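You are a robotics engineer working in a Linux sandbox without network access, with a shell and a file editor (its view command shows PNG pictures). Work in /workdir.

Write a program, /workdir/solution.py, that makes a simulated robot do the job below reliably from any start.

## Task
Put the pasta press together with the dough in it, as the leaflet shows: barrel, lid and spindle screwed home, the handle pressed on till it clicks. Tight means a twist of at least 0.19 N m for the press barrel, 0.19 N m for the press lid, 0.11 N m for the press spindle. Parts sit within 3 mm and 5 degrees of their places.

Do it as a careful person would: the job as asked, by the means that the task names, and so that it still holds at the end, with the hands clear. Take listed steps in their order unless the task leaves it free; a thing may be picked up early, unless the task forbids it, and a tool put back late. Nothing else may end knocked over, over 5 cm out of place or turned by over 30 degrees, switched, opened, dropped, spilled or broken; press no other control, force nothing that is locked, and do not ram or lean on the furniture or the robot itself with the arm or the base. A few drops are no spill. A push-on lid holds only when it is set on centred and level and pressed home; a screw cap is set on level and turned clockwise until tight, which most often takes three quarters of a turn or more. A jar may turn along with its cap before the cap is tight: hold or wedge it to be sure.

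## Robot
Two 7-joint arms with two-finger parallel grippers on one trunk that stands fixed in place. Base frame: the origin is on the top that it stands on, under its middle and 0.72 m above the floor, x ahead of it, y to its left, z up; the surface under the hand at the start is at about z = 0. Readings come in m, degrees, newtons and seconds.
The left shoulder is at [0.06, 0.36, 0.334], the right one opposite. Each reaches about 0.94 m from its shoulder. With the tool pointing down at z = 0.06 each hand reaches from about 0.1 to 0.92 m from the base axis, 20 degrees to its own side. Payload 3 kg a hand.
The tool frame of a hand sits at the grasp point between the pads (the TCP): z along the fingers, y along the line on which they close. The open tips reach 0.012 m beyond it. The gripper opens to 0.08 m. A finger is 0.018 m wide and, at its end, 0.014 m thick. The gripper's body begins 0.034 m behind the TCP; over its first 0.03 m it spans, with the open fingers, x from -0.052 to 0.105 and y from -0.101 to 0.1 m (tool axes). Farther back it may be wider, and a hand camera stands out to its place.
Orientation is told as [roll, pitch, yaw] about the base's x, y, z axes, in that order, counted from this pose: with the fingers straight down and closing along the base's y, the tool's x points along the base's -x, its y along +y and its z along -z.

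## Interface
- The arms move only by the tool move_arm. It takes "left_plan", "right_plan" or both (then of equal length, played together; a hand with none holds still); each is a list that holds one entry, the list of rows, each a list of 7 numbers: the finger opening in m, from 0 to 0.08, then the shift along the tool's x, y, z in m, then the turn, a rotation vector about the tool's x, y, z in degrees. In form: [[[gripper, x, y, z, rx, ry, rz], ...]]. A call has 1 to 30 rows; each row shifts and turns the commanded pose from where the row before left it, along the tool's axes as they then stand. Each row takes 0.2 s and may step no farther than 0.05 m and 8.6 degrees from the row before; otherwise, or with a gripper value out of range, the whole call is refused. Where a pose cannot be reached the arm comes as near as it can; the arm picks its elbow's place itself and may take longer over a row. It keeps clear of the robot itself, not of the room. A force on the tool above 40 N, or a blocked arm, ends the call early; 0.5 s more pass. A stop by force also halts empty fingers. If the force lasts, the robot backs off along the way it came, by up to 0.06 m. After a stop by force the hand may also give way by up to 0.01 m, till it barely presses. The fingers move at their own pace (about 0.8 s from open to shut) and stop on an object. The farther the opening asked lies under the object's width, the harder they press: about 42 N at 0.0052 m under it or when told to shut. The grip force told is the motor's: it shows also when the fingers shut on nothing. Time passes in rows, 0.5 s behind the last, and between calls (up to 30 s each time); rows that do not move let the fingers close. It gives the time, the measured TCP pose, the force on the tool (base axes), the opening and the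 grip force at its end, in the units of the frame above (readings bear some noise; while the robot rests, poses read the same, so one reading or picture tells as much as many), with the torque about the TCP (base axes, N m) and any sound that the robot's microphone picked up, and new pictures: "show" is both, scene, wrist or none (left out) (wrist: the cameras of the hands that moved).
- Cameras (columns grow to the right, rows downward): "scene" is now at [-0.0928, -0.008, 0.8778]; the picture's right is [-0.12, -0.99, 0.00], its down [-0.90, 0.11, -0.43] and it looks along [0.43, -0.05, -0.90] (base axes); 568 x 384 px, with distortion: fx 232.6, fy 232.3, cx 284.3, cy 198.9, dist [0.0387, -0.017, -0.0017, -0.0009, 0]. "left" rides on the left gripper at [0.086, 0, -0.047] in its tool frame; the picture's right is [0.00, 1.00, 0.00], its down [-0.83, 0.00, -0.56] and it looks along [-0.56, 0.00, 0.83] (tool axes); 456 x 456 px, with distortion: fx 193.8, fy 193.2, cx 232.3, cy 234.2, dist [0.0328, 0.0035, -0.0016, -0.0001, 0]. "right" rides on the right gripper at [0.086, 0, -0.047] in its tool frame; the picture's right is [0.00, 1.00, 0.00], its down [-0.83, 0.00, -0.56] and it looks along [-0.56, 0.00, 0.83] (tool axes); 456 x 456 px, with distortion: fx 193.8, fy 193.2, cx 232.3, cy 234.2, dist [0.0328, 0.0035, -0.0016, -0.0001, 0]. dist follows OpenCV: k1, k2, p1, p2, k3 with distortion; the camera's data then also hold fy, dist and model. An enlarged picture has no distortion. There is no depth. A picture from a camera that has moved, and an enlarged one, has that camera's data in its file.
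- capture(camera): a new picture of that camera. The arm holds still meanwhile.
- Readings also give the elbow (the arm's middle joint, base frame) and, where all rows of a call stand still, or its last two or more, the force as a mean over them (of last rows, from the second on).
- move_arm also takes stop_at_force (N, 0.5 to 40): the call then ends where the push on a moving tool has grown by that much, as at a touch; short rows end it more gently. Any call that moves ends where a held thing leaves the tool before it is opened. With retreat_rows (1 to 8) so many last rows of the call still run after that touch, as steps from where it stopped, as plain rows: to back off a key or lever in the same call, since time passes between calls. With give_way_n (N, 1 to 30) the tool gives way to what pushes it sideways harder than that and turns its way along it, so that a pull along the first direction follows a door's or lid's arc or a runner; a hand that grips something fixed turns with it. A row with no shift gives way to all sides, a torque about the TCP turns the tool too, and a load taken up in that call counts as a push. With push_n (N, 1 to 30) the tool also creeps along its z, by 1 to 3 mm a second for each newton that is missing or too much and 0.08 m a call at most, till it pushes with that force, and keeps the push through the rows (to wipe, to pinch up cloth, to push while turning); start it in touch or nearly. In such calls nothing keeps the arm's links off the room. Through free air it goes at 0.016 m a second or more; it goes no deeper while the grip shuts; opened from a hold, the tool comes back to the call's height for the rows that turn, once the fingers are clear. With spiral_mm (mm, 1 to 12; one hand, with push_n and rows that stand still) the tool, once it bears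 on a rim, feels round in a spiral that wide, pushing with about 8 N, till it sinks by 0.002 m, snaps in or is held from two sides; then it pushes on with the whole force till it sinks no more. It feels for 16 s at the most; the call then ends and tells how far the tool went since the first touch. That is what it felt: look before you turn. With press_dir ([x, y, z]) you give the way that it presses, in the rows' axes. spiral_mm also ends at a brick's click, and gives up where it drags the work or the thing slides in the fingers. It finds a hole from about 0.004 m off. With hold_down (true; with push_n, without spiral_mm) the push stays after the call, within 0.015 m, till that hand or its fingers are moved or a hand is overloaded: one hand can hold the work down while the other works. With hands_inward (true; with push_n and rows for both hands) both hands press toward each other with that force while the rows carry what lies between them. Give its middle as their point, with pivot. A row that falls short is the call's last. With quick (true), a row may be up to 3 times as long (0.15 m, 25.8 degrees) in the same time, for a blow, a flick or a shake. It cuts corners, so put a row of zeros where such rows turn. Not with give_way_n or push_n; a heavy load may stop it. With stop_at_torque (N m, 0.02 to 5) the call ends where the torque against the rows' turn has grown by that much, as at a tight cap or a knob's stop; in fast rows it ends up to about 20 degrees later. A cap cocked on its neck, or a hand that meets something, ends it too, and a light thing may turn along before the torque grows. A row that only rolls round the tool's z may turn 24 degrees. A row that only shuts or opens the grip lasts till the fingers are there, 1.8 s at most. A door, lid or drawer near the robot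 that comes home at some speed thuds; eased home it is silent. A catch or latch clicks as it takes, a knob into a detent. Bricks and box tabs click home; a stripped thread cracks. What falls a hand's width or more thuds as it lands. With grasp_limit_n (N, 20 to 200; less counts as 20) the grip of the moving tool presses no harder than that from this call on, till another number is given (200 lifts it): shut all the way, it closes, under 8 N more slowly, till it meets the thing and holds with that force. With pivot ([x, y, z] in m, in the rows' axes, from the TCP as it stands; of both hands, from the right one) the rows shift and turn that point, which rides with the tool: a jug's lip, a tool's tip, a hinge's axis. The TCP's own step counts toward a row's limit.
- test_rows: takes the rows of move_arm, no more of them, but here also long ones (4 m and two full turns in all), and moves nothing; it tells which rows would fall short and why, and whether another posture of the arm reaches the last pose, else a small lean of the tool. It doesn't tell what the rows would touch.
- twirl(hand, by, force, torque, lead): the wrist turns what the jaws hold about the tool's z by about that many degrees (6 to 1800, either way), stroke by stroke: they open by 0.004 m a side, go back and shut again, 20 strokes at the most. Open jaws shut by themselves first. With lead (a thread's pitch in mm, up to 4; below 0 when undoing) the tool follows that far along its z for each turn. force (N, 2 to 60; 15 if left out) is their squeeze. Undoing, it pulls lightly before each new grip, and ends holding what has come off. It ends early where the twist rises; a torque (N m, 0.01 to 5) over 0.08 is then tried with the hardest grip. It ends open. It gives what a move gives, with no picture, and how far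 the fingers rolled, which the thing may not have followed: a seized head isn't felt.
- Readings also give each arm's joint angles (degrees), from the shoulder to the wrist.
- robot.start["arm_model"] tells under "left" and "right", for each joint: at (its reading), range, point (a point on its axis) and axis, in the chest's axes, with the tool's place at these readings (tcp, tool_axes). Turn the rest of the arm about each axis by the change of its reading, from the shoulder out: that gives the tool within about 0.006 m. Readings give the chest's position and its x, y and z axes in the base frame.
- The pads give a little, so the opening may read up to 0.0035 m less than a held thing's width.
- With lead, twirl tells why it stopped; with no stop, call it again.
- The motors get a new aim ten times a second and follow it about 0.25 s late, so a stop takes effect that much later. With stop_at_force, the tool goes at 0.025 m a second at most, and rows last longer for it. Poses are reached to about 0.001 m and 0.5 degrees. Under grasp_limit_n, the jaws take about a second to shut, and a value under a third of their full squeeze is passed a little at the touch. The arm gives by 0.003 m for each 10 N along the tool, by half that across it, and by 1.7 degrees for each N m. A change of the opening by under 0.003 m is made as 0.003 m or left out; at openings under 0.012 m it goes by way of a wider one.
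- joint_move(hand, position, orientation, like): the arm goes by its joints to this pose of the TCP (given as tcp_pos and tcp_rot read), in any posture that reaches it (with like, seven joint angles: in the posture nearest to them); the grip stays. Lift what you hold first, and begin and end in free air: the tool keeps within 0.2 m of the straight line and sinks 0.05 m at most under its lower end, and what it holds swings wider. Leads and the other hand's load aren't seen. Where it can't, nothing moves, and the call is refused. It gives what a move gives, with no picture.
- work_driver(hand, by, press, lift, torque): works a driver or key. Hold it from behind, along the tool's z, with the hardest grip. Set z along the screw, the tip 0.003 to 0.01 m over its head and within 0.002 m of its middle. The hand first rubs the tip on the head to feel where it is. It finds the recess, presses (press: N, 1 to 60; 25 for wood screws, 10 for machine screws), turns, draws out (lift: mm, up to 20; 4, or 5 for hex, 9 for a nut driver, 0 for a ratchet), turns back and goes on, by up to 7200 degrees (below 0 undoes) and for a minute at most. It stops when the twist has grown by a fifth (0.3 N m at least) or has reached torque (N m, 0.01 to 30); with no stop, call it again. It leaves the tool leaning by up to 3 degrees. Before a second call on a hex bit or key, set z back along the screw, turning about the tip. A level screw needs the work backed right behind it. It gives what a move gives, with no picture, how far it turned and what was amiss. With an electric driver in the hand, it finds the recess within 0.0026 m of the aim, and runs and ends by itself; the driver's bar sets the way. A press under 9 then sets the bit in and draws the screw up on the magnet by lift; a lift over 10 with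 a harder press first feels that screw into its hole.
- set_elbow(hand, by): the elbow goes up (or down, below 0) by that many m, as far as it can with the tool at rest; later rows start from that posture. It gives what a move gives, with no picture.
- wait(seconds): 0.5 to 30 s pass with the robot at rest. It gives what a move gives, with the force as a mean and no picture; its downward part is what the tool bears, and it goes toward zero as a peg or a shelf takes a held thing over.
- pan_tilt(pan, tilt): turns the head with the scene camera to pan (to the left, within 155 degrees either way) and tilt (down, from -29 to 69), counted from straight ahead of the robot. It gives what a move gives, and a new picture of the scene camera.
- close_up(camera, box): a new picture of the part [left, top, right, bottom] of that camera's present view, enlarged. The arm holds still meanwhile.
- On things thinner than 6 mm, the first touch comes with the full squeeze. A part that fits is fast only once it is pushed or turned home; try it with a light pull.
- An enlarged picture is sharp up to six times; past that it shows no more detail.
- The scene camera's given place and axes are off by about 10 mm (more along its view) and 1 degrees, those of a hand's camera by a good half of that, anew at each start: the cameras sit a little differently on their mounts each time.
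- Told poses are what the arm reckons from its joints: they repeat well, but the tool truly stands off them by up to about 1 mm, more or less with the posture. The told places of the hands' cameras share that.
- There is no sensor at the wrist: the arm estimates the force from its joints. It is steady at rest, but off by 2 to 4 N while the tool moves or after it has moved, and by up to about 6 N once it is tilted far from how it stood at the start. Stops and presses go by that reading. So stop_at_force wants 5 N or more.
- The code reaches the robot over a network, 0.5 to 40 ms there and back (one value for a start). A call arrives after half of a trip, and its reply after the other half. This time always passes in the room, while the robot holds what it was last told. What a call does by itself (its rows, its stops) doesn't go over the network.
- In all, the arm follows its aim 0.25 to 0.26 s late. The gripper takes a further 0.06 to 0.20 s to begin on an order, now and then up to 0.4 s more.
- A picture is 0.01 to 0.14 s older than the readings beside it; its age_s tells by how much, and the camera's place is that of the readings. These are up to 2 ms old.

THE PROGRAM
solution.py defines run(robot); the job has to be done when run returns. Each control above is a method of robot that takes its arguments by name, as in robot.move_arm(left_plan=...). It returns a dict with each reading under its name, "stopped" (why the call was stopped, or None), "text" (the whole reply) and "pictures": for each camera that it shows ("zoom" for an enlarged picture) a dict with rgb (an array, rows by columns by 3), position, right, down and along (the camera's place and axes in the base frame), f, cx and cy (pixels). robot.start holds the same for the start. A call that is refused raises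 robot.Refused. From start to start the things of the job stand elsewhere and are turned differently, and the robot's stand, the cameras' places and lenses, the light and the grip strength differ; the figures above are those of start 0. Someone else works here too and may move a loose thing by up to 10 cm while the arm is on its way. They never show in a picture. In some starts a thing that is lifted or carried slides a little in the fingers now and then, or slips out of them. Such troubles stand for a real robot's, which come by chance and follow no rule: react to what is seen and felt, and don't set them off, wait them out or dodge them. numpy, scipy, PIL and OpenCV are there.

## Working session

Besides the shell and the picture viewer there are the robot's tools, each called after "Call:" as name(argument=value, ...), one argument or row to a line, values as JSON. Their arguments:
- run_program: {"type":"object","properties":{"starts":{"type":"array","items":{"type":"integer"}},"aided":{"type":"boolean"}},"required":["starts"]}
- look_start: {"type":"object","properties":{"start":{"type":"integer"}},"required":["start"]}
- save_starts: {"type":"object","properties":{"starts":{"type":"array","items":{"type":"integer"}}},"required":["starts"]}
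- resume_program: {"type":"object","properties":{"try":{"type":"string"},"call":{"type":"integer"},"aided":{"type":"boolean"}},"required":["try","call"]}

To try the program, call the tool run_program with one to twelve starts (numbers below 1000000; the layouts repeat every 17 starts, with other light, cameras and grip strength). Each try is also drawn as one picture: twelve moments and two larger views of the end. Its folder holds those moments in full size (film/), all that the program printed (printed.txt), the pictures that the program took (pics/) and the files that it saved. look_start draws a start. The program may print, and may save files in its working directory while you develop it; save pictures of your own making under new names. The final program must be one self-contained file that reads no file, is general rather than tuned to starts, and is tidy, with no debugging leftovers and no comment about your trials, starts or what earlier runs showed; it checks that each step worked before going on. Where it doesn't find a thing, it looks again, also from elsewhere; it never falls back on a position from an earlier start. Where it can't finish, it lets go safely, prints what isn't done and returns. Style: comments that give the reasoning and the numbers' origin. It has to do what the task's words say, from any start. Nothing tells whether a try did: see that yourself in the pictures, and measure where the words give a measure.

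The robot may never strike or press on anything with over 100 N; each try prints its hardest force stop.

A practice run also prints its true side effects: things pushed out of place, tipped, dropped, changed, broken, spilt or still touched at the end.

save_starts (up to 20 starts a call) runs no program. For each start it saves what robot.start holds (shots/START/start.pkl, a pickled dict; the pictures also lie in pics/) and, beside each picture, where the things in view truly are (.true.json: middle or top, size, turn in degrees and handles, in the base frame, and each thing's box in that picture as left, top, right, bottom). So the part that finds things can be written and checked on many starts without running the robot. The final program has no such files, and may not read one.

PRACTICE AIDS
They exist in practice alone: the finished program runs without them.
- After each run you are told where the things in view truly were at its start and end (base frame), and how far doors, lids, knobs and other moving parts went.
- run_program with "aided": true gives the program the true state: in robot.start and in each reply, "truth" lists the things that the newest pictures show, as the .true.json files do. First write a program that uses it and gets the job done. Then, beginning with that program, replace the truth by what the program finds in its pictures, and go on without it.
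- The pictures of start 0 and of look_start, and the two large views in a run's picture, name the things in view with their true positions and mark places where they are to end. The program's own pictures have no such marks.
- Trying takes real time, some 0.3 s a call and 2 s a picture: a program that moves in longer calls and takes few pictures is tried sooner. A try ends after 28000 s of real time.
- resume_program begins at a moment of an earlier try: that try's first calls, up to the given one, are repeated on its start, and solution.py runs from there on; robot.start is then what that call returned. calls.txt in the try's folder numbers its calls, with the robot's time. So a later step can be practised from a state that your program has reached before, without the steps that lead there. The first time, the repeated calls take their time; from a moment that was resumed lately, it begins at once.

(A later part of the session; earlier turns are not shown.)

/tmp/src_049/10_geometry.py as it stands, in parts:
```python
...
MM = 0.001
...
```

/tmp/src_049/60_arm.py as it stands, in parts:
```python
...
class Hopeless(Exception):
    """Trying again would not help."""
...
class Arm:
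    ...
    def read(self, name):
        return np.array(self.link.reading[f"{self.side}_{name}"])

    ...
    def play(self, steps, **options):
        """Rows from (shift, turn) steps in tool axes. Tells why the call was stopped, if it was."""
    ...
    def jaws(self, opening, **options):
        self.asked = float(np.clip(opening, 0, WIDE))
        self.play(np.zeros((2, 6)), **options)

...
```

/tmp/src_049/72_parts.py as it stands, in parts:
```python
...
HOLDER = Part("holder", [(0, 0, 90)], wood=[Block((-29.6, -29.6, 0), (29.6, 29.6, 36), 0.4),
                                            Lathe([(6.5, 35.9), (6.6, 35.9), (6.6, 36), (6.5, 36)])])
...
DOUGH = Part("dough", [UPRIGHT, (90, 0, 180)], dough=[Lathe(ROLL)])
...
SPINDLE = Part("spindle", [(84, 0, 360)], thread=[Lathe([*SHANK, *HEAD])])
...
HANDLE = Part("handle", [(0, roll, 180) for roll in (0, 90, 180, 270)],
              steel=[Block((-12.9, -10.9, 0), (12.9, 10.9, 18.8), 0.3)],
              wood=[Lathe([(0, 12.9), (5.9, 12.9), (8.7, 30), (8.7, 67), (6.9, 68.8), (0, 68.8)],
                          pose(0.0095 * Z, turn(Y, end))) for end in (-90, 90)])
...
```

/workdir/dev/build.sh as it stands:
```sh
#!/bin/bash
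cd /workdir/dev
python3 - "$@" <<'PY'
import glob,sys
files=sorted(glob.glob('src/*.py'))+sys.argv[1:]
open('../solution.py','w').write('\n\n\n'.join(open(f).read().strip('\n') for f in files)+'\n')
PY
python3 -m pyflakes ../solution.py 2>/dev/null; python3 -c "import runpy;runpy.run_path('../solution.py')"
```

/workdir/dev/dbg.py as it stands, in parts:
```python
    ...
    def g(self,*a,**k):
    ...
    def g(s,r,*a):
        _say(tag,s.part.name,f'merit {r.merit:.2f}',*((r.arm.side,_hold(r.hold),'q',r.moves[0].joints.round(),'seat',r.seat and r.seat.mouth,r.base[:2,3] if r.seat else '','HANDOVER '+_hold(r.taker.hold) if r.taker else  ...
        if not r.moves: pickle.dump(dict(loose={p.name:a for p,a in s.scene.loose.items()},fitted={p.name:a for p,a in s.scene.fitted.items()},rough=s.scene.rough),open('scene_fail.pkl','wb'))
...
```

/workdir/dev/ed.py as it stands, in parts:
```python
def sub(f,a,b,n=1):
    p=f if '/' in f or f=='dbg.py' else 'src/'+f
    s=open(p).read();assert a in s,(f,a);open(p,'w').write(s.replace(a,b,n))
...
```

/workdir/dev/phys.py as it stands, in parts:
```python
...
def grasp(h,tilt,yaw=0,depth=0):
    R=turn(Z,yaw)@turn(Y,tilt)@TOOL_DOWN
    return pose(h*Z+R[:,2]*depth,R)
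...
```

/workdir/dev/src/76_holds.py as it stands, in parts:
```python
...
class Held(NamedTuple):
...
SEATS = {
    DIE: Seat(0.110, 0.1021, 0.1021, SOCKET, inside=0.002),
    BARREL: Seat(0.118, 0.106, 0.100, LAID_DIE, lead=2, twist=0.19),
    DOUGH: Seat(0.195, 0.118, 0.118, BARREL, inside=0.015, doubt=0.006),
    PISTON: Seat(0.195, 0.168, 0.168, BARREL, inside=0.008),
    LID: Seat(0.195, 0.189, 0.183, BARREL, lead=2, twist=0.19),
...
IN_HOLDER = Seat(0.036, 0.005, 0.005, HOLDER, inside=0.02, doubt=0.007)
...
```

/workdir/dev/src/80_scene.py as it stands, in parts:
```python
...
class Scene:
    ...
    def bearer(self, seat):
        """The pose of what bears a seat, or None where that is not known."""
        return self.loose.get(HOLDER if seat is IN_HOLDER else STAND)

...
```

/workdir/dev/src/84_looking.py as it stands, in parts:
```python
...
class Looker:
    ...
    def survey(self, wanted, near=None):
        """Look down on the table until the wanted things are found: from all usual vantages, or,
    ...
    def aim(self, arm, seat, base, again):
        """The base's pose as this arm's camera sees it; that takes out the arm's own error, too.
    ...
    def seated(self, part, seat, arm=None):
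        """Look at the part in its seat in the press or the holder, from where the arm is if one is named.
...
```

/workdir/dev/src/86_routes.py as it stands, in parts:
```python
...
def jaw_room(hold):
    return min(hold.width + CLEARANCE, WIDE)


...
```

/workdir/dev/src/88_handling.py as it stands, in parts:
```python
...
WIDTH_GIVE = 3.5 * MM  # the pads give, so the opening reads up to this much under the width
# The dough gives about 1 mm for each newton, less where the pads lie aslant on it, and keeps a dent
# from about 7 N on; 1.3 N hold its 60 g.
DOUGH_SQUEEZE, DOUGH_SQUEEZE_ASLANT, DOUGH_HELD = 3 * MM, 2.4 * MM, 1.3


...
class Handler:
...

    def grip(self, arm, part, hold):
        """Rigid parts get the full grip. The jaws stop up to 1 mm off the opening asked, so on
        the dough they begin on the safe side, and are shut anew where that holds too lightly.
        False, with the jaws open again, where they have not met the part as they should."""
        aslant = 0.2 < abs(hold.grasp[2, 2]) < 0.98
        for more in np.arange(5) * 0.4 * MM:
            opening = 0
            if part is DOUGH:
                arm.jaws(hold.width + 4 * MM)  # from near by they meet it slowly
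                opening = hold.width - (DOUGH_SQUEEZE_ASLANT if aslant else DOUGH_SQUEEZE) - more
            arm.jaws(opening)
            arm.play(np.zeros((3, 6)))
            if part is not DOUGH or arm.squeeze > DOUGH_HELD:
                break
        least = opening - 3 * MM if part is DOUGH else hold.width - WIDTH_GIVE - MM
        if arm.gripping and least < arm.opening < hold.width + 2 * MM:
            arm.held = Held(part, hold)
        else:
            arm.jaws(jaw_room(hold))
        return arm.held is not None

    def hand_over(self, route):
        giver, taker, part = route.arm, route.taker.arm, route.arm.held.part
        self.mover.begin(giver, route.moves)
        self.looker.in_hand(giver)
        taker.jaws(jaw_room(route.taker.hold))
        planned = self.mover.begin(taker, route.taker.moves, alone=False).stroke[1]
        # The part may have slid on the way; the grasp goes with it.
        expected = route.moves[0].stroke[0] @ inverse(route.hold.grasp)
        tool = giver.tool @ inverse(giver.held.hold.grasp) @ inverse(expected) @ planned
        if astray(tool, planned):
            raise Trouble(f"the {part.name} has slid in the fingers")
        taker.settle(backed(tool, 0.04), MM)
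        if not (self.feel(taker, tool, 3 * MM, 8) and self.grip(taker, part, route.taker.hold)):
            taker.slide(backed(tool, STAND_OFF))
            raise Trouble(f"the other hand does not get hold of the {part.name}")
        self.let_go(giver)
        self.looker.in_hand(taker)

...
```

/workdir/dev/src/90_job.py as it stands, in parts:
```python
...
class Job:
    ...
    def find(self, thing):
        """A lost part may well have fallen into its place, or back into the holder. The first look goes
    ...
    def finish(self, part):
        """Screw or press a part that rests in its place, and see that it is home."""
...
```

```bash
cd /workdir/dev; cat > /tmp/p1.py <<'E'
from ed import *
f='src/88_handling.py'
sub(f,'''# from about 7 N on; 1.3 N hold its 60 g.
DOUGH_SQUEEZE, DOUGH_SQUEEZE_ASLANT, DOUGH_HELD = 3 * MM, 2.4 * MM, 1.3
''','''# from about 7 N on; 1.3 N hold its 60 g, and 4 N mean that the jaws have run past their aim.
DOUGH_SQUEEZE, DOUGH_SQUEEZE_ASLANT, DOUGH_HELD, DOUGH_OVERRUN = 3 * MM, 2.4 * MM, 1.3, 4.0
''')
s=open(f).read()
a=s.index("    def grip(self, arm, part, hold):"); b=s.index("    def hand_over(")
s=s[:a]+'''    def grip(self, arm, part, hold):
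        """Rigid parts get the full grip. False, with the jaws open again, where they have not met
        the part as they should."""
        if part is DOUGH:
            self.pinch(arm, hold)
        else:
            arm.jaws(0)
            arm.play(np.zeros((3, 6)))
        least = arm.asked - 3 * MM if part is DOUGH else hold.width - WIDTH_GIVE - MM
        if arm.gripping and least < arm.opening < hold.width + 2 * MM:
            arm.held = Held(part, hold)
        else:
            arm.jaws(jaw_room(hold))
        return arm.held is not None

    def pinch(self, arm, hold):
        """The jaws stop up to 1 mm off the opening asked, so on the dough they begin on the safe side,
        and are shut anew where that holds too lightly. Where they have run past their aim, they are
        opened at once: left there, they would hunt for it in steps of 3 mm."""
        aslant = 0.2 < abs(hold.grasp[2, 2]) < 0.98
        opening = hold.width - (DOUGH_SQUEEZE_ASLANT if aslant else DOUGH_SQUEEZE)
        for _ in range(6):
            arm.jaws(hold.width + 4 * MM)  # from near by they meet it slowly
            arm.jaws(opening)
            if arm.squeeze < DOUGH_OVERRUN:
                arm.play(np.zeros((3, 6)))
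                if DOUGH_HELD < arm.squeeze < DOUGH_OVERRUN:
                    return
                opening -= 0.4 * MM * (arm.squeeze <= DOUGH_HELD)

'''+s[b:]
open(f,'w').write(s)
E
PYTHONPATH=. python3 /tmp/p1.py; cat src/90_job.py; grep -n "grip" dbg.py | head
```

```text
# -------------------------------------------------------------------- the job

class Job:
    ROUNDS = 40  # moves and mishaps that one part may take
    SEARCHES = 3  # of the whole table for one thing, in vain

    def __init__(self, robot):
        self.scene = Scene()
        self.mover = Mover(Link(robot), self.scene)
        self.looker = Looker(self.mover)
        self.handler = Handler(self.looker)
        self.to_do = list(SEATS)
        self.last_seen = {}  # of things that were lost: the spot near which to look first
        self.slipped_round = set()  # parts that have been screwed down without a stop
        self.tries = 0  # to put the part down out of its present hold

    def work(self):
        for arm in self.mover.arms:
            self.looker.calibrate(arm)
        while self.to_do:
            self.mover.restless = 0.0
            if not self.persist(self.advance, self.to_do[0], self.ROUNDS):
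                return
            self.to_do.pop(0)

    def persist(self, step, part, rounds):
        """Repeat a step until it says that it is through, with a fresh start after each trouble."""
        trouble = None
        for _ in range(rounds):
            try:
                if trouble:
                    trouble = None
                    self.withdraw()
                if step(part):
                    return True
            except (Trouble, ValueError) as new:  # the latter where a fit or a plan has nothing to choose from
                print(f"{part.name}: {new}")
                trouble = new
                self.mover.restless += 0.15
                if isinstance(trouble, Hindered):
                    self.mover.shun()
                if isinstance(trouble, Lost):
                    self.last_seen[trouble.part] = trouble.spot
                    self.scene.loose.pop(trouble.part, None)
                    self.scene.fitted.pop(trouble.part, None)
                    self.scene.hole = None
        return False

    def withdraw(self):
        """Lift the hand out of whatever it was at."""
        arm = self.mover.carrier or self.mover.active
        if arm and arm.tool[2, 3] < 0.34:
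            arm.slide(shifted(arm.tool, LIFT * Z), 5 * MM, stop_at_force=12)

    def advance(self, part):
        """Do the next thing that the part needs, as things now stand. True once it is home."""
        scene, handler, arm = self.scene, self.handler, self.mover.carrier
        if self.mover.floor:
            self.looker.survey([STAND, HOLDER, *SEATS, BOARD])
            self.mover.floor = 0.0
        elif STAND not in scene.loose:
            self.find(STAND)
        elif HOLDER in self.last_seen:  # it can be done without, so one search has to do
            self.looker.survey([HOLDER], self.last_seen.pop(HOLDER))
        elif part in scene.fitted:
            return self.finish(part)
        elif arm:
            route = Router(self.mover, part).next(arm, self.tries < 3)
            if not route.moves:
                raise Trouble("there is no place to put it")
            self.tries = 0 if route.taker else self.tries + 1
            (handler.hand_over if route.taker else handler.put)(route)
        elif part not in scene.loose:
            self.find(part)
        elif part is HANDLE and scene.hole is None:
            self.looker.find_hole()
        else:
            route = Router(self.mover, part).first()
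            if not route.moves:
                raise Lost(part, scene.loose[part][:3, 3], "no hand can take it")
            self.tries = 0
            (handler.take if route.hold else handler.drag)(part, route)
        return False

    def find(self, thing):
        """A lost part may well have fallen into its place, or back into the holder. The first look goes
        there if it was lost near by; otherwise that comes once the table has been searched in vain."""
        scene, spot = self.scene, self.last_seen.get(thing)
        seats = [] if thing is STAND else [SEATS[thing]] + [IN_HOLDER] * (thing is SPINDLE and HOLDER in scene.loose)
        for in_vain in range(self.SEARCHES):
            for seat in seats:
                near = spot is not None and np.hypot(*(spot - scene.bearer(seat)[:3, 3])[:2]) < 0.05
                at = self.looker.seated(thing, seat) if near or in_vain else None
                if at is None:
                    continue
                if seat is IN_HOLDER or thing is HANDLE:  # the handle cannot be pressed home from an unknown hold
                    scene.loose[thing] = at
                else:
                    scene.fitted[thing] = at[2, 3]
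                return
            self.looker.survey([thing], spot)
            if thing in scene.loose:
                return
            self.mover.restless += 0.3
        raise Hopeless(f"the {thing.name} is nowhere to be seen")

    def finish(self, part):
        """Screw or press a part that rests in its place, and see that it is home."""
        seat, handler = SEATS[part], self.handler
        turns = handler.screw(part) if seat.lead else None
        # The click, and getting tight after just the thread's length, are the surest signs; else the camera tells.
        if part is HANDLE and self.mover.carrier:
            handler.press(self.mover.carrier)
        elif turns is None or abs(turns - seat.turns) > 0.7:
            at = self.looker.seated(part, seat)
            if at is None:
                raise Lost(part, self.scene.on_axis(0)[:3, 3], "it does not sit in its place")
            if seat.lead and at[2, 3] > seat.home + seat.doubt:
                handler.unscrew(part)
                raise Trouble("it has not run down its thread")
            # The fingers may have slipped round it. If they do so from a fresh hold, too, it is tight: slipping
            # under the hardest grip takes more than the twist that is needed.
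            if seat.lead and turns is None and part not in self.slipped_round:
                self.slipped_round.add(part)
                raise Trouble("it is down, but the twist has not risen")
        self.scene.fitted[part] = seat.home
        return True

    def set_down(self, part):
        arm = self.mover.carrier
        route = Router(self.mover, part).lay_down(arm, arm.held.hold) if arm else Route()
        if route.moves:
            self.handler.put(route)
        return not self.mover.carrier

    def leave(self):
        """Empty hands, clear of the table."""
        if self.mover.carrier:
            self.persist(self.set_down, self.mover.carrier.held.part, 4)
        for arm in self.mover.arms:
            with contextlib.suppress(Trouble):
                if arm.held:  # no bare place was within reach: it goes onto what lies below
                    self.handler.feel(arm, shifted(arm.tool, -arm.tool[2, 3] * Z), 4 * MM)
                    self.handler.let_go(arm)
                self.mover.park(arm)


def run(robot):
    job = Job(robot)
    try:
        job.work()
    except (Trouble, Hopeless) as why:
        print(f"Stopped: {why}.")
    finally:
        job.leave()
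        print("Not done: " + ", ".join(part.name for part in job.to_do) if job.to_do else "The press is together.")
27:            _say('   ',control,{a:b for a,b in k.items() if 'plan' not in a and a not in('like','position','orientation')},'z',r[s+'_tcp_pos'][2],'F',r[s+'_ft_force'],'Tz',r[s+'_wrist_torque'][2],'w',r[s+'_gripper_width'],('grip %.1f '%r[s+'_gripper_force'])+' | '.join(x for x in extra.split(' | ') if 'joints allow' not in x).replace('the commanded pose now lies on the row','').replace('the force on the tool changed by as much as was asked','touch')[:200])
65:_wrap(Looker,'in_hand',lambda s,r,arm,*a:_pic('hand',_hold(arm.held.hold),'open',arm.opening,'grip',arm.read('gripper_force')))
85:_wrap(Handler,'grip',lambda s,r,arm,part,hold:_say('  grip',part.name,'asked',round(arm.asked,4),'open',arm.opening,'N',arm.squeeze))
```

```bash
cd /workdir/dev; cat src/84_looking.py
```

```text
# -------------------------------------------------------------------- looking

# From 0.48 m up a hand camera sees 0.65 m of the table's depth past its fingers. The first four
# vantages cover what the arms reach; the others see behind things and farther out.
VANTAGE_HEIGHT = 0.48
VANTAGES = [(0.32, 0.2), (0.32, -0.2), (0.32, 0.6), (0.32, -0.6)]
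MORE_VANTAGES = [(0.5, 0.0), (0.2, 0.0), (0.5, 0.4), (0.5, -0.4), (0.2, 0.75), (0.2, -0.75)]
STEREO = 0.055 * np.array([X, Y, -X, -Y, 0 * X])
# Worths: a thing in plain view has 0.55 to 0.8, a chance likeness under 0.45, mostly far under.
SURE, LIKELY, FAINT = 0.55, 0.36, 0.25
HOLE_SHOWS = 0.48  # the handle's hole has about 0.7, a plain face up to 0.3
ON_AXIS = freedom_of([(X, 3 * MM), (Y, 3 * MM), (Z, 0.7 * MM)], [(Z, 8)])


def corners(part, at):
    return apply(at, part.cloud[::5])


class Looker:
    def __init__(self, mover):
        self.mover, self.scene = mover, mover.scene
        self.eyes = {arm: Eye(arm) for arm in mover.arms}
        self.misled = []  # (part, spot) where a close look did not find what was expected

    def calibrate(self, arm):
        """With the hand above all that may be on the table; where the fingers do not stand out
        against what lies below them, again from a little aside."""
        start = shifted(arm.tool, max(CEILING + 0.07 - arm.tool[2, 3], 0) * Z)
        for aside in 0.06 * np.array([0 * X, -X, X, Y, -Y]):
            arm.settle(shifted(start, aside), 5 * MM)
            if self.eyes[arm].calibrate():
                return
        raise Trouble(f"the {arm.side} camera cannot make out its fingers")

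    def survey(self, wanted, near=None):
        """Look down on the table until the wanted things are found: from all usual vantages, or,
        given a spot, from the nearest first. After troubles, the vantages are varied."""
        vantages = VANTAGES + MORE_VANTAGES
        if near is not None:
            vantages.sort(key=lambda v: np.hypot(*(v - near[:2])) + 0.25 * (v in MORE_VANTAGES))
        worths, vary = {}, min(self.mover.restless / 8, 0.07)
        for part in wanted:
            self.scene.loose.pop(part, None)
        for count, vantage in enumerate(vantages, 1):
            self.look_down(vantage, self.mover.chance.uniform(-vary, vary, 2), wanted, worths)
            enough = SURE if count < len(VANTAGES) else LIKELY + 0.05
            if (near is not None or count >= len(VANTAGES)) and all(
                    worths.get(p, 0) > enough for p in wanted if p is not BOARD):
                break

    def look_down(self, vantage, aside, wanted, worths):
        mover, scene = self.mover, self.scene
        arm = mover.arms[vantage[1] < 0]
        eye = self.eyes[arm]
        yaws = np.array([0, 20, -20, 180, 45, -45, 90, -90])
        # Leaning the hand back by 20 degrees puts the clear part of the picture straight down.
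        leaning = turn(Z, yaws) @ TOOL_DOWN @ turn(Y, 20)
        tools = pose([*(vantage + aside), VANTAGE_HEIGHT], leaning) @ pose(-eye.mount[:3, 3])
        moves = mover.moves(mover.space(arm), [pose(STEREO) @ tool for tool in tools], WIDE,
                            0.5 * np.abs(np.sin(np.radians(yaws))))
        if not moves:
            return
        stroke, views = mover.begin(arm, moves).stroke, []
        if arm.asked < WIDE and not arm.held:
            arm.jaws(WIDE)
        for tool in stroke:
            arm.settle(tool, 5 * MM, 0.025)
            views.append(eye.snap())
        if eye.cast is None:
            eye.cast = colour_cast(views[-1])
            for view in views:
                view.cast = eye.cast
        for part in wanted:
            self.pick_out(eye, views, part, vantage, worths)
        robot = np.vstack([robot_balls(a.side, a.joints) for a in mover.arms] + [FIXED_BALLS])
        scene.add_relief(vantage, views, robot)

    def pick_out(self, eye, views, part, vantage, worths):
        """Try a part's likely places in enlarged pictures, and note the best."""
        scene = self.scene
        if worths.get(part, 0) > 0.68:
            return
        others = scene.shapes(part)
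        fits = search(views, part, vantage, 0.36, others)
        if STAND in scene.loose and part in SEATS and np.hypot(*(scene.loose[STAND][:2, 3] - vantage)) < 0.4:
            for floor in {0.1, *(h + p.shape.bounds[1, 2] for p, h in scene.fitted.items() if p in (BARREL, LID))}:
                fits += search(views, part, scene.loose[STAND][:2, 3], 0.07 if floor == 0.1 else 0.02, others, floor)
        tried = []
        for value, at in sorted(fits, key=lambda f: -f[0]):
            spot = apply(at, part.shape.middle)
            if value < FAINT or len(tried) == 6 or worths.get(part, 0) > value + 0.25:
                break
            if any(np.linalg.norm(spot - s) < 0.025 for s in tried) or scene.crowded(part, at, scene.things(part)):
                continue
            tried.append(spot)
            value, at = self.study(eye, part, at, views)
            value -= 0.12 * sum(p is part and np.linalg.norm(spot - s) < 0.015 for p, s in self.misled)
            if value > worths.get(part, LIKELY):
                worths[part], scene.loose[part] = value, at

    def study(self, eye, part, at, wide=()):
        """A close-up of a loose thing that is known roughly; every way of resting is tried anew."""
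        view, others = eye.close_up(corners(part, at), 0.02), self.scene.shapes(part)
        floor = max(apply(at, part.cloud)[:, 2].min() - 0.005, 0)
        value, at = matched([view], part, [at], 0.012, others)
        fit = max([(value + 0.01, at)] + search([view], part, apply(at, part.shape.middle), 0.015, others, floor),
                  key=lambda f: f[0])
        value, at = grounded([*wide, view], part, fit, others)
        if part in (STAND, HOLDER, BOARD):  # these stand level, and it is the place of their tops that counts
            at = pose(apply(at, part.shape.bounds[1] * Z) * [1, 1, 0], aligning(at[:3, 2], Z) @ at[:3, :3])
        return value, at

    def locate(self, arm, part, again=False):
        """Where a loose thing is, seen from near by."""
        eye, at, others = self.eyes[arm], self.scene.loose[part], self.scene.shapes(part)
        if again:
            view = eye.close_up(corners(part, at), 0.008)
            value, at = grounded([view], part, matched([view], part, [at], 0.004, others), others)
        else:
            value, at = self.study(eye, part, at)
        if value < FAINT:
            spot = apply(self.scene.loose[part], part.shape.middle)
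            self.misled.append((part, spot))
            raise Lost(part, spot, f"the {part.name} is not where it was")
        if part is HANDLE:
            at = facing(at, self.scene.hole)
        self.scene.loose[part] = at
        return at

    def in_hand(self, arm):
        """Measure how the part sits in the fingers. Between the pads it can only slide and swivel."""
        part, hold = arm.held
        tool = arm.tool
        at, (x, y, z) = tool @ inverse(hold.grasp), tool[:3, :3].T
        view = self.eyes[arm].close_up(corners(part, at), 0.012)
        view.own = view.own[:1]
        freedom = freedom_of([(x, 2 * MM), (z, 2 * MM), (y, 0.3 * MM)], [(y, 3), (x, 0.7), (z, 0.7)])
        model = squeezed(round(arm.opening, 4)) if part is DOUGH else part
        fits = [matched([view], model, [at], 0.003, self.scene.shapes(), freedom)]
        if part is SPINDLE and angle_between(view.eye - apply(at, 0.082 * Z), at[:3, 2]) < 32:
            fits.append(by_square(view, at, y, freedom))
        if max(value for value, _ in fits) < SURE:
            swivels = [tool @ pose(rotation=turn(Y, a)) @ inverse(hold.grasp) for a in range(-60, 61, 6)]
            value, found = matched([view], model, swivels, 0.012, self.scene.shapes(), freedom, 4)
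            fits.append((value - 0.05, found))
        # The grip tells that it is there, so a faint fit will do; without even that, the hold counts as unchanged.
        found = max([*fits, (FAINT / 2, at)], key=lambda fit: fit[0])[1]
        arm.held = Held(part, hold._replace(grasp=inverse(found) @ tool))

    def aim(self, arm, seat, base, again):
        """The base's pose as this arm's camera sees it; that takes out the arm's own error, too.
        Looking again from nearer, the guide may be hidden or edge-on; then it stays as it is."""
        scene, guide, eye = self.scene, seat.guide, self.eyes[arm]
        owner = OWNER.get(guide, guide)
        lift = pose(scene.fitted.get(owner, 0) * Z)
        at, others = pose(base[:3, 3] * [1, 1, 0], base[:3, :3]) @ lift, scene.shapes(owner, DIE)
        whole = eye.view(eye.lens)
        edges = apply(at, guide.shape.edges(apply(inverse(at), whole.eye), 2 * MM)[0])
        if again and (in_sight(whole, edges, others).mean() < 0.45
                      or not steep(whole.eye - base[:3, 3] - seat.mouth * Z)):
            return base
        view = eye.close_up(edges, 0.01 if again else 0.016)
        starts = [at @ pose(rotation=turn(Z, a)) for a in (range(0, 90, 6) if guide is SQUARE else [0])]
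        fit = matched([view], guide, starts, 0.005, others, ON_AXIS, 4)
        if fit[0] < SURE and not again:  # screwing can walk the stand by a centimetre
            aside = pose(0.009 * turn(Z, np.arange(0, 360, 60)) @ X)
            fits = [matched([view], guide, a @ starts, 0.006, others, ON_AXIS) for a in aside]
            fit = max([fit, *fits], key=lambda f: f[0])
        if fit[0] > (LIKELY if again else FAINT):
            return fit[1] @ inverse(lift)
        if again:
            return base
        raise Lost(HOLDER if guide is HOLDER else STAND, base[:3, 3], f"the {guide.name} is not where it was")

    def overlook(self, tools):
        """Bring a hand to the best of the poses, by preference the one that is out already."""
        mover = self.mover
        arm, moves = mover.either(lambda arm: mover.moves(mover.space(arm), np.array(tools)[:, None], WIDE))
        mover.begin(arm, moves)
        arm.jaws(WIDE)  # the camera looks between the fingers
        return arm

    def seated(self, part, seat, arm=None):
        """Look at the part in its seat in the press or the holder, from where the arm is if one is named.
        Gives the part's pose, or None unless it sits there straight."""
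        scene, base = self.scene, self.scene.bearer(seat)
        if not arm:
            top = shifted(base, max(seat.rest + part.shape.bounds[1, 2], seat.mouth) * Z)
            # The dough lies deep in the barrel, so the camera has to be nearly over it.
            lean = TOOL_DOWN @ turn(Y, 22 * (part is DOUGH))
            tools = backed(top @ pose(rotation=turn(Z, np.arange(0, 360, 30)) @ lean), 0.07)
            arm = self.mover.active
            if not any(distance < 0.04 and angle < 18 for distance, angle in (gap(t, arm.tool) for t in tools)):
                arm = self.overlook(tools)
        starts = [shifted(base, height * Z) for height in {seat.rest, seat.home}]
        view = self.eyes[arm].close_up(corners(part, starts[0]), 0.012)
        if part is HANDLE:
            starts = [starts[0] @ pose(rotation=turn(Z, a)) for a in range(0, 180, 5)]
        freedom = freedom_of([(X, 2 * MM), (Y, 2 * MM), (Z, 3 * MM)], [(X, 2), (Y, 2), (Z, 5)])
        value, at = matched([view], part, starts, 0.004, scene.shapes(part), freedom)
        sits = (value > FAINT and np.hypot(*(at - base)[:2, 3]) < seat.doubt + MM and angle_between(at[:3, 2], Z) < 5
                and seat.home - seat.doubt < at[2, 3] < seat.rest + seat.doubt)
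        return at if sits else None

    def find_hole(self):
        """The handle's outline hardly tells on which of its four faces it lies, so it is looked at
        from both sides. A face that shows the hole settles it, and a plain one is ruled out. Among
        those out of sight the outline decides, with a slight leaning to the one underneath."""
        scene = self.scene
        at = scene.loose[HANDLE]
        ways = -rolls(at)[:, :3, 2]
        signs, outlines = np.full(4, np.nan), -0.02 * ways[:, 2]
        for side in (1, -1):
            spot, toward = apply(at, HANDLE.shape.middle), side * unit(np.cross(Z, at[:3, 0]))
            headings = np.degrees(np.arctan2(toward[1], toward[0])) + np.array([0, 20, -20])
            # Between the open fingers, the camera sees a thing 0.12 m ahead and as far below.
            tools = [pose(spot, turn(Z, heading)) @ pose((-0.12, 0, 0.12) * np.array(far), TOOL_DOWN @ turn(Y, lean))
                     @ pose(-self.eyes[self.mover.active].mount[:3, 3])
                     for heading in headings for far in (1, 1.6) for lean in (0, -20)]
            with contextlib.suppress(Trouble):
                eye = self.eyes[self.overlook(tools)]
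                at = max([(LIKELY, at), self.study(eye, HANDLE, at)], key=lambda fit: fit[0])[1]
                view = eye.close_up(corners(HANDLE, at), 0.01)
                fits = [matched([view], HANDLE, [facing(at, way)], 0.006, scene.shapes(HANDLE)) for way in ways]
                at = max(fits, key=lambda fit: fit[0])[1]
                outlines += [value / 2 for value, _ in fits]
                signs = np.fmax(signs, [hole_sign(view, facing(at, way)) for way in ways])
        scene.hole = ways[np.argmax(np.nan_to_num(signs - HOLE_SHOWS) + outlines)]
        scene.loose[HANDLE] = facing(scene.loose[HANDLE], scene.hole)
```

```bash
cd /workdir/dev; cat > /tmp/p2.py <<'E'
from ed import *
f='src/90_job.py'
s=open(f).read()
a=s.index("    def find(self, thing):"); b=s.index("    def finish(")
s=s[:a]+'''    def find(self, thing):
        """Look for a lost thing: a part first in the seats that it may have fallen into, then on the table."""
        spot = self.last_seen.get(thing)
        for _ in range(self.SEARCHES):
            if thing in SEATS and self.find_seated(thing, spot):
                return
            self.looker.survey([thing], spot)
            if thing in self.scene.loose:
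                return
            self.mover.restless += 0.3
        raise Hopeless(f"the {thing.name} is nowhere to be seen")

    def find_seated(self, part, spot):
        """Is the part in its place in the press, or back in the holder? That is worth a look if it was lost
        near by, or after more than one trouble; by then the holder may have been moved, too."""
        scene, troubled = self.scene, self.mover.restless > 0.2
        if troubled and part is SPINDLE and HOLDER in scene.loose:
            self.looker.survey([HOLDER], scene.loose[HOLDER][:3, 3])
        for seat in [SEATS[part]] + [IN_HOLDER] * (part is SPINDLE and HOLDER in scene.loose):
            near = spot is not None and np.hypot(*(spot - scene.bearer(seat)[:3, 3])[:2]) < 0.05
            at = self.looker.seated(part, seat) if near or troubled else None
            if at is None:
                continue
            if seat is IN_HOLDER or part is HANDLE:  # the handle cannot be pressed home from an unknown hold
                scene.loose[part] = at
            else:
                scene.fitted[part] = at[2, 3]
            return True
        return False

'''+s[b:]
open(f,'w').write(s)
E
PYTHONPATH=. python3 /tmp/p2.py; cat x8.py; grep -n "find" dbg.py; cat src/80_scene.py | sed -n 1,200p | grep -n "def \|HOLDER"
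```

```text
# ---- development: forget the spindle once it stands in the holder
_adv0=Job.advance
def _adv(self,part):
    sc=self.scene
    if part is SPINDLE and not self.mover.carrier and SPINDLE in sc.loose:
        if not _D.get('neg'):
            _D['neg']=1;_say('NEG RESULT holder',self.looker.seated(SPINDLE,IN_HOLDER) is not None)
        elif sc.loose[SPINDLE][2,2]>0.9 and not _D.get('forgot'):
            _D['forgot']=1;p=sc.loose[SPINDLE][:3,3]
            raise Lost(SPINDLE,p+(0.2*Y if sc.loose[STAND][1,3]<-0.12 and sc.loose[STAND][1,3]>-0.2 else 0),'forgotten on purpose')
    return _adv0(self,part)
Job.advance=_adv
8:    def __init__(self):
17:    def on_axis(self, height):
20:    def bearer(self, seat):
22:        return self.loose.get(HOLDER if seat is IN_HOLDER else STAND)
24:    def things(self, *but):
28:    def shapes(self, *but):
31:    def points(self, *but):
34:    def crowded(self, part, at, things):
41:    def add_relief(self, vantage, views, robot):
73:    def spots(self, part, count=5):
```

```bash
cd /workdir/dev; grep -h "NEG RESULT" ../runs/*/log.txt | sed 's/^\[[^]]*\] //' | sort | uniq -c; sed -i 's/self.mover.restless > 0.2$/self.mover.restless > 0.4/; s/near by, or after more than one trouble; by then the holder may have been moved, too/near by, or after several troubles; by then the holder may have been moved, too/' src/90_job.py; grep -n "restless" src/*.py
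```

```text
      9 NEG RESULT barrel False
      7 NEG RESULT dough False
      4 NEG RESULT holder False
      6 NEG RESULT lid False
      7 NEG RESULT piston False
      6 NEG RESULT spindle False
src/82_moving.py:31:        self.restless, self.chance = 0.0, np.random.default_rng(0)
src/82_moving.py:55:        merits = merits - costs - self.restless * self.chance.random(len(strokes))
src/84_looking.py:41:        worths, vary = {}, min(self.mover.restless / 8, 0.07)
src/90_job.py:21:            self.mover.restless = 0.0
src/90_job.py:39:                self.mover.restless += 0.15
src/90_job.py:94:            self.mover.restless += 0.3
src/90_job.py:100:        scene, troubled = self.scene, self.mover.restless > 0.4
```

```bash
cd /workdir/dev; cp -r src /tmp/src_055; ./build.sh dbg.py; python3 -c "import ast;ast.parse(open('../solution.py').read())"
```

```text
(no output)
```

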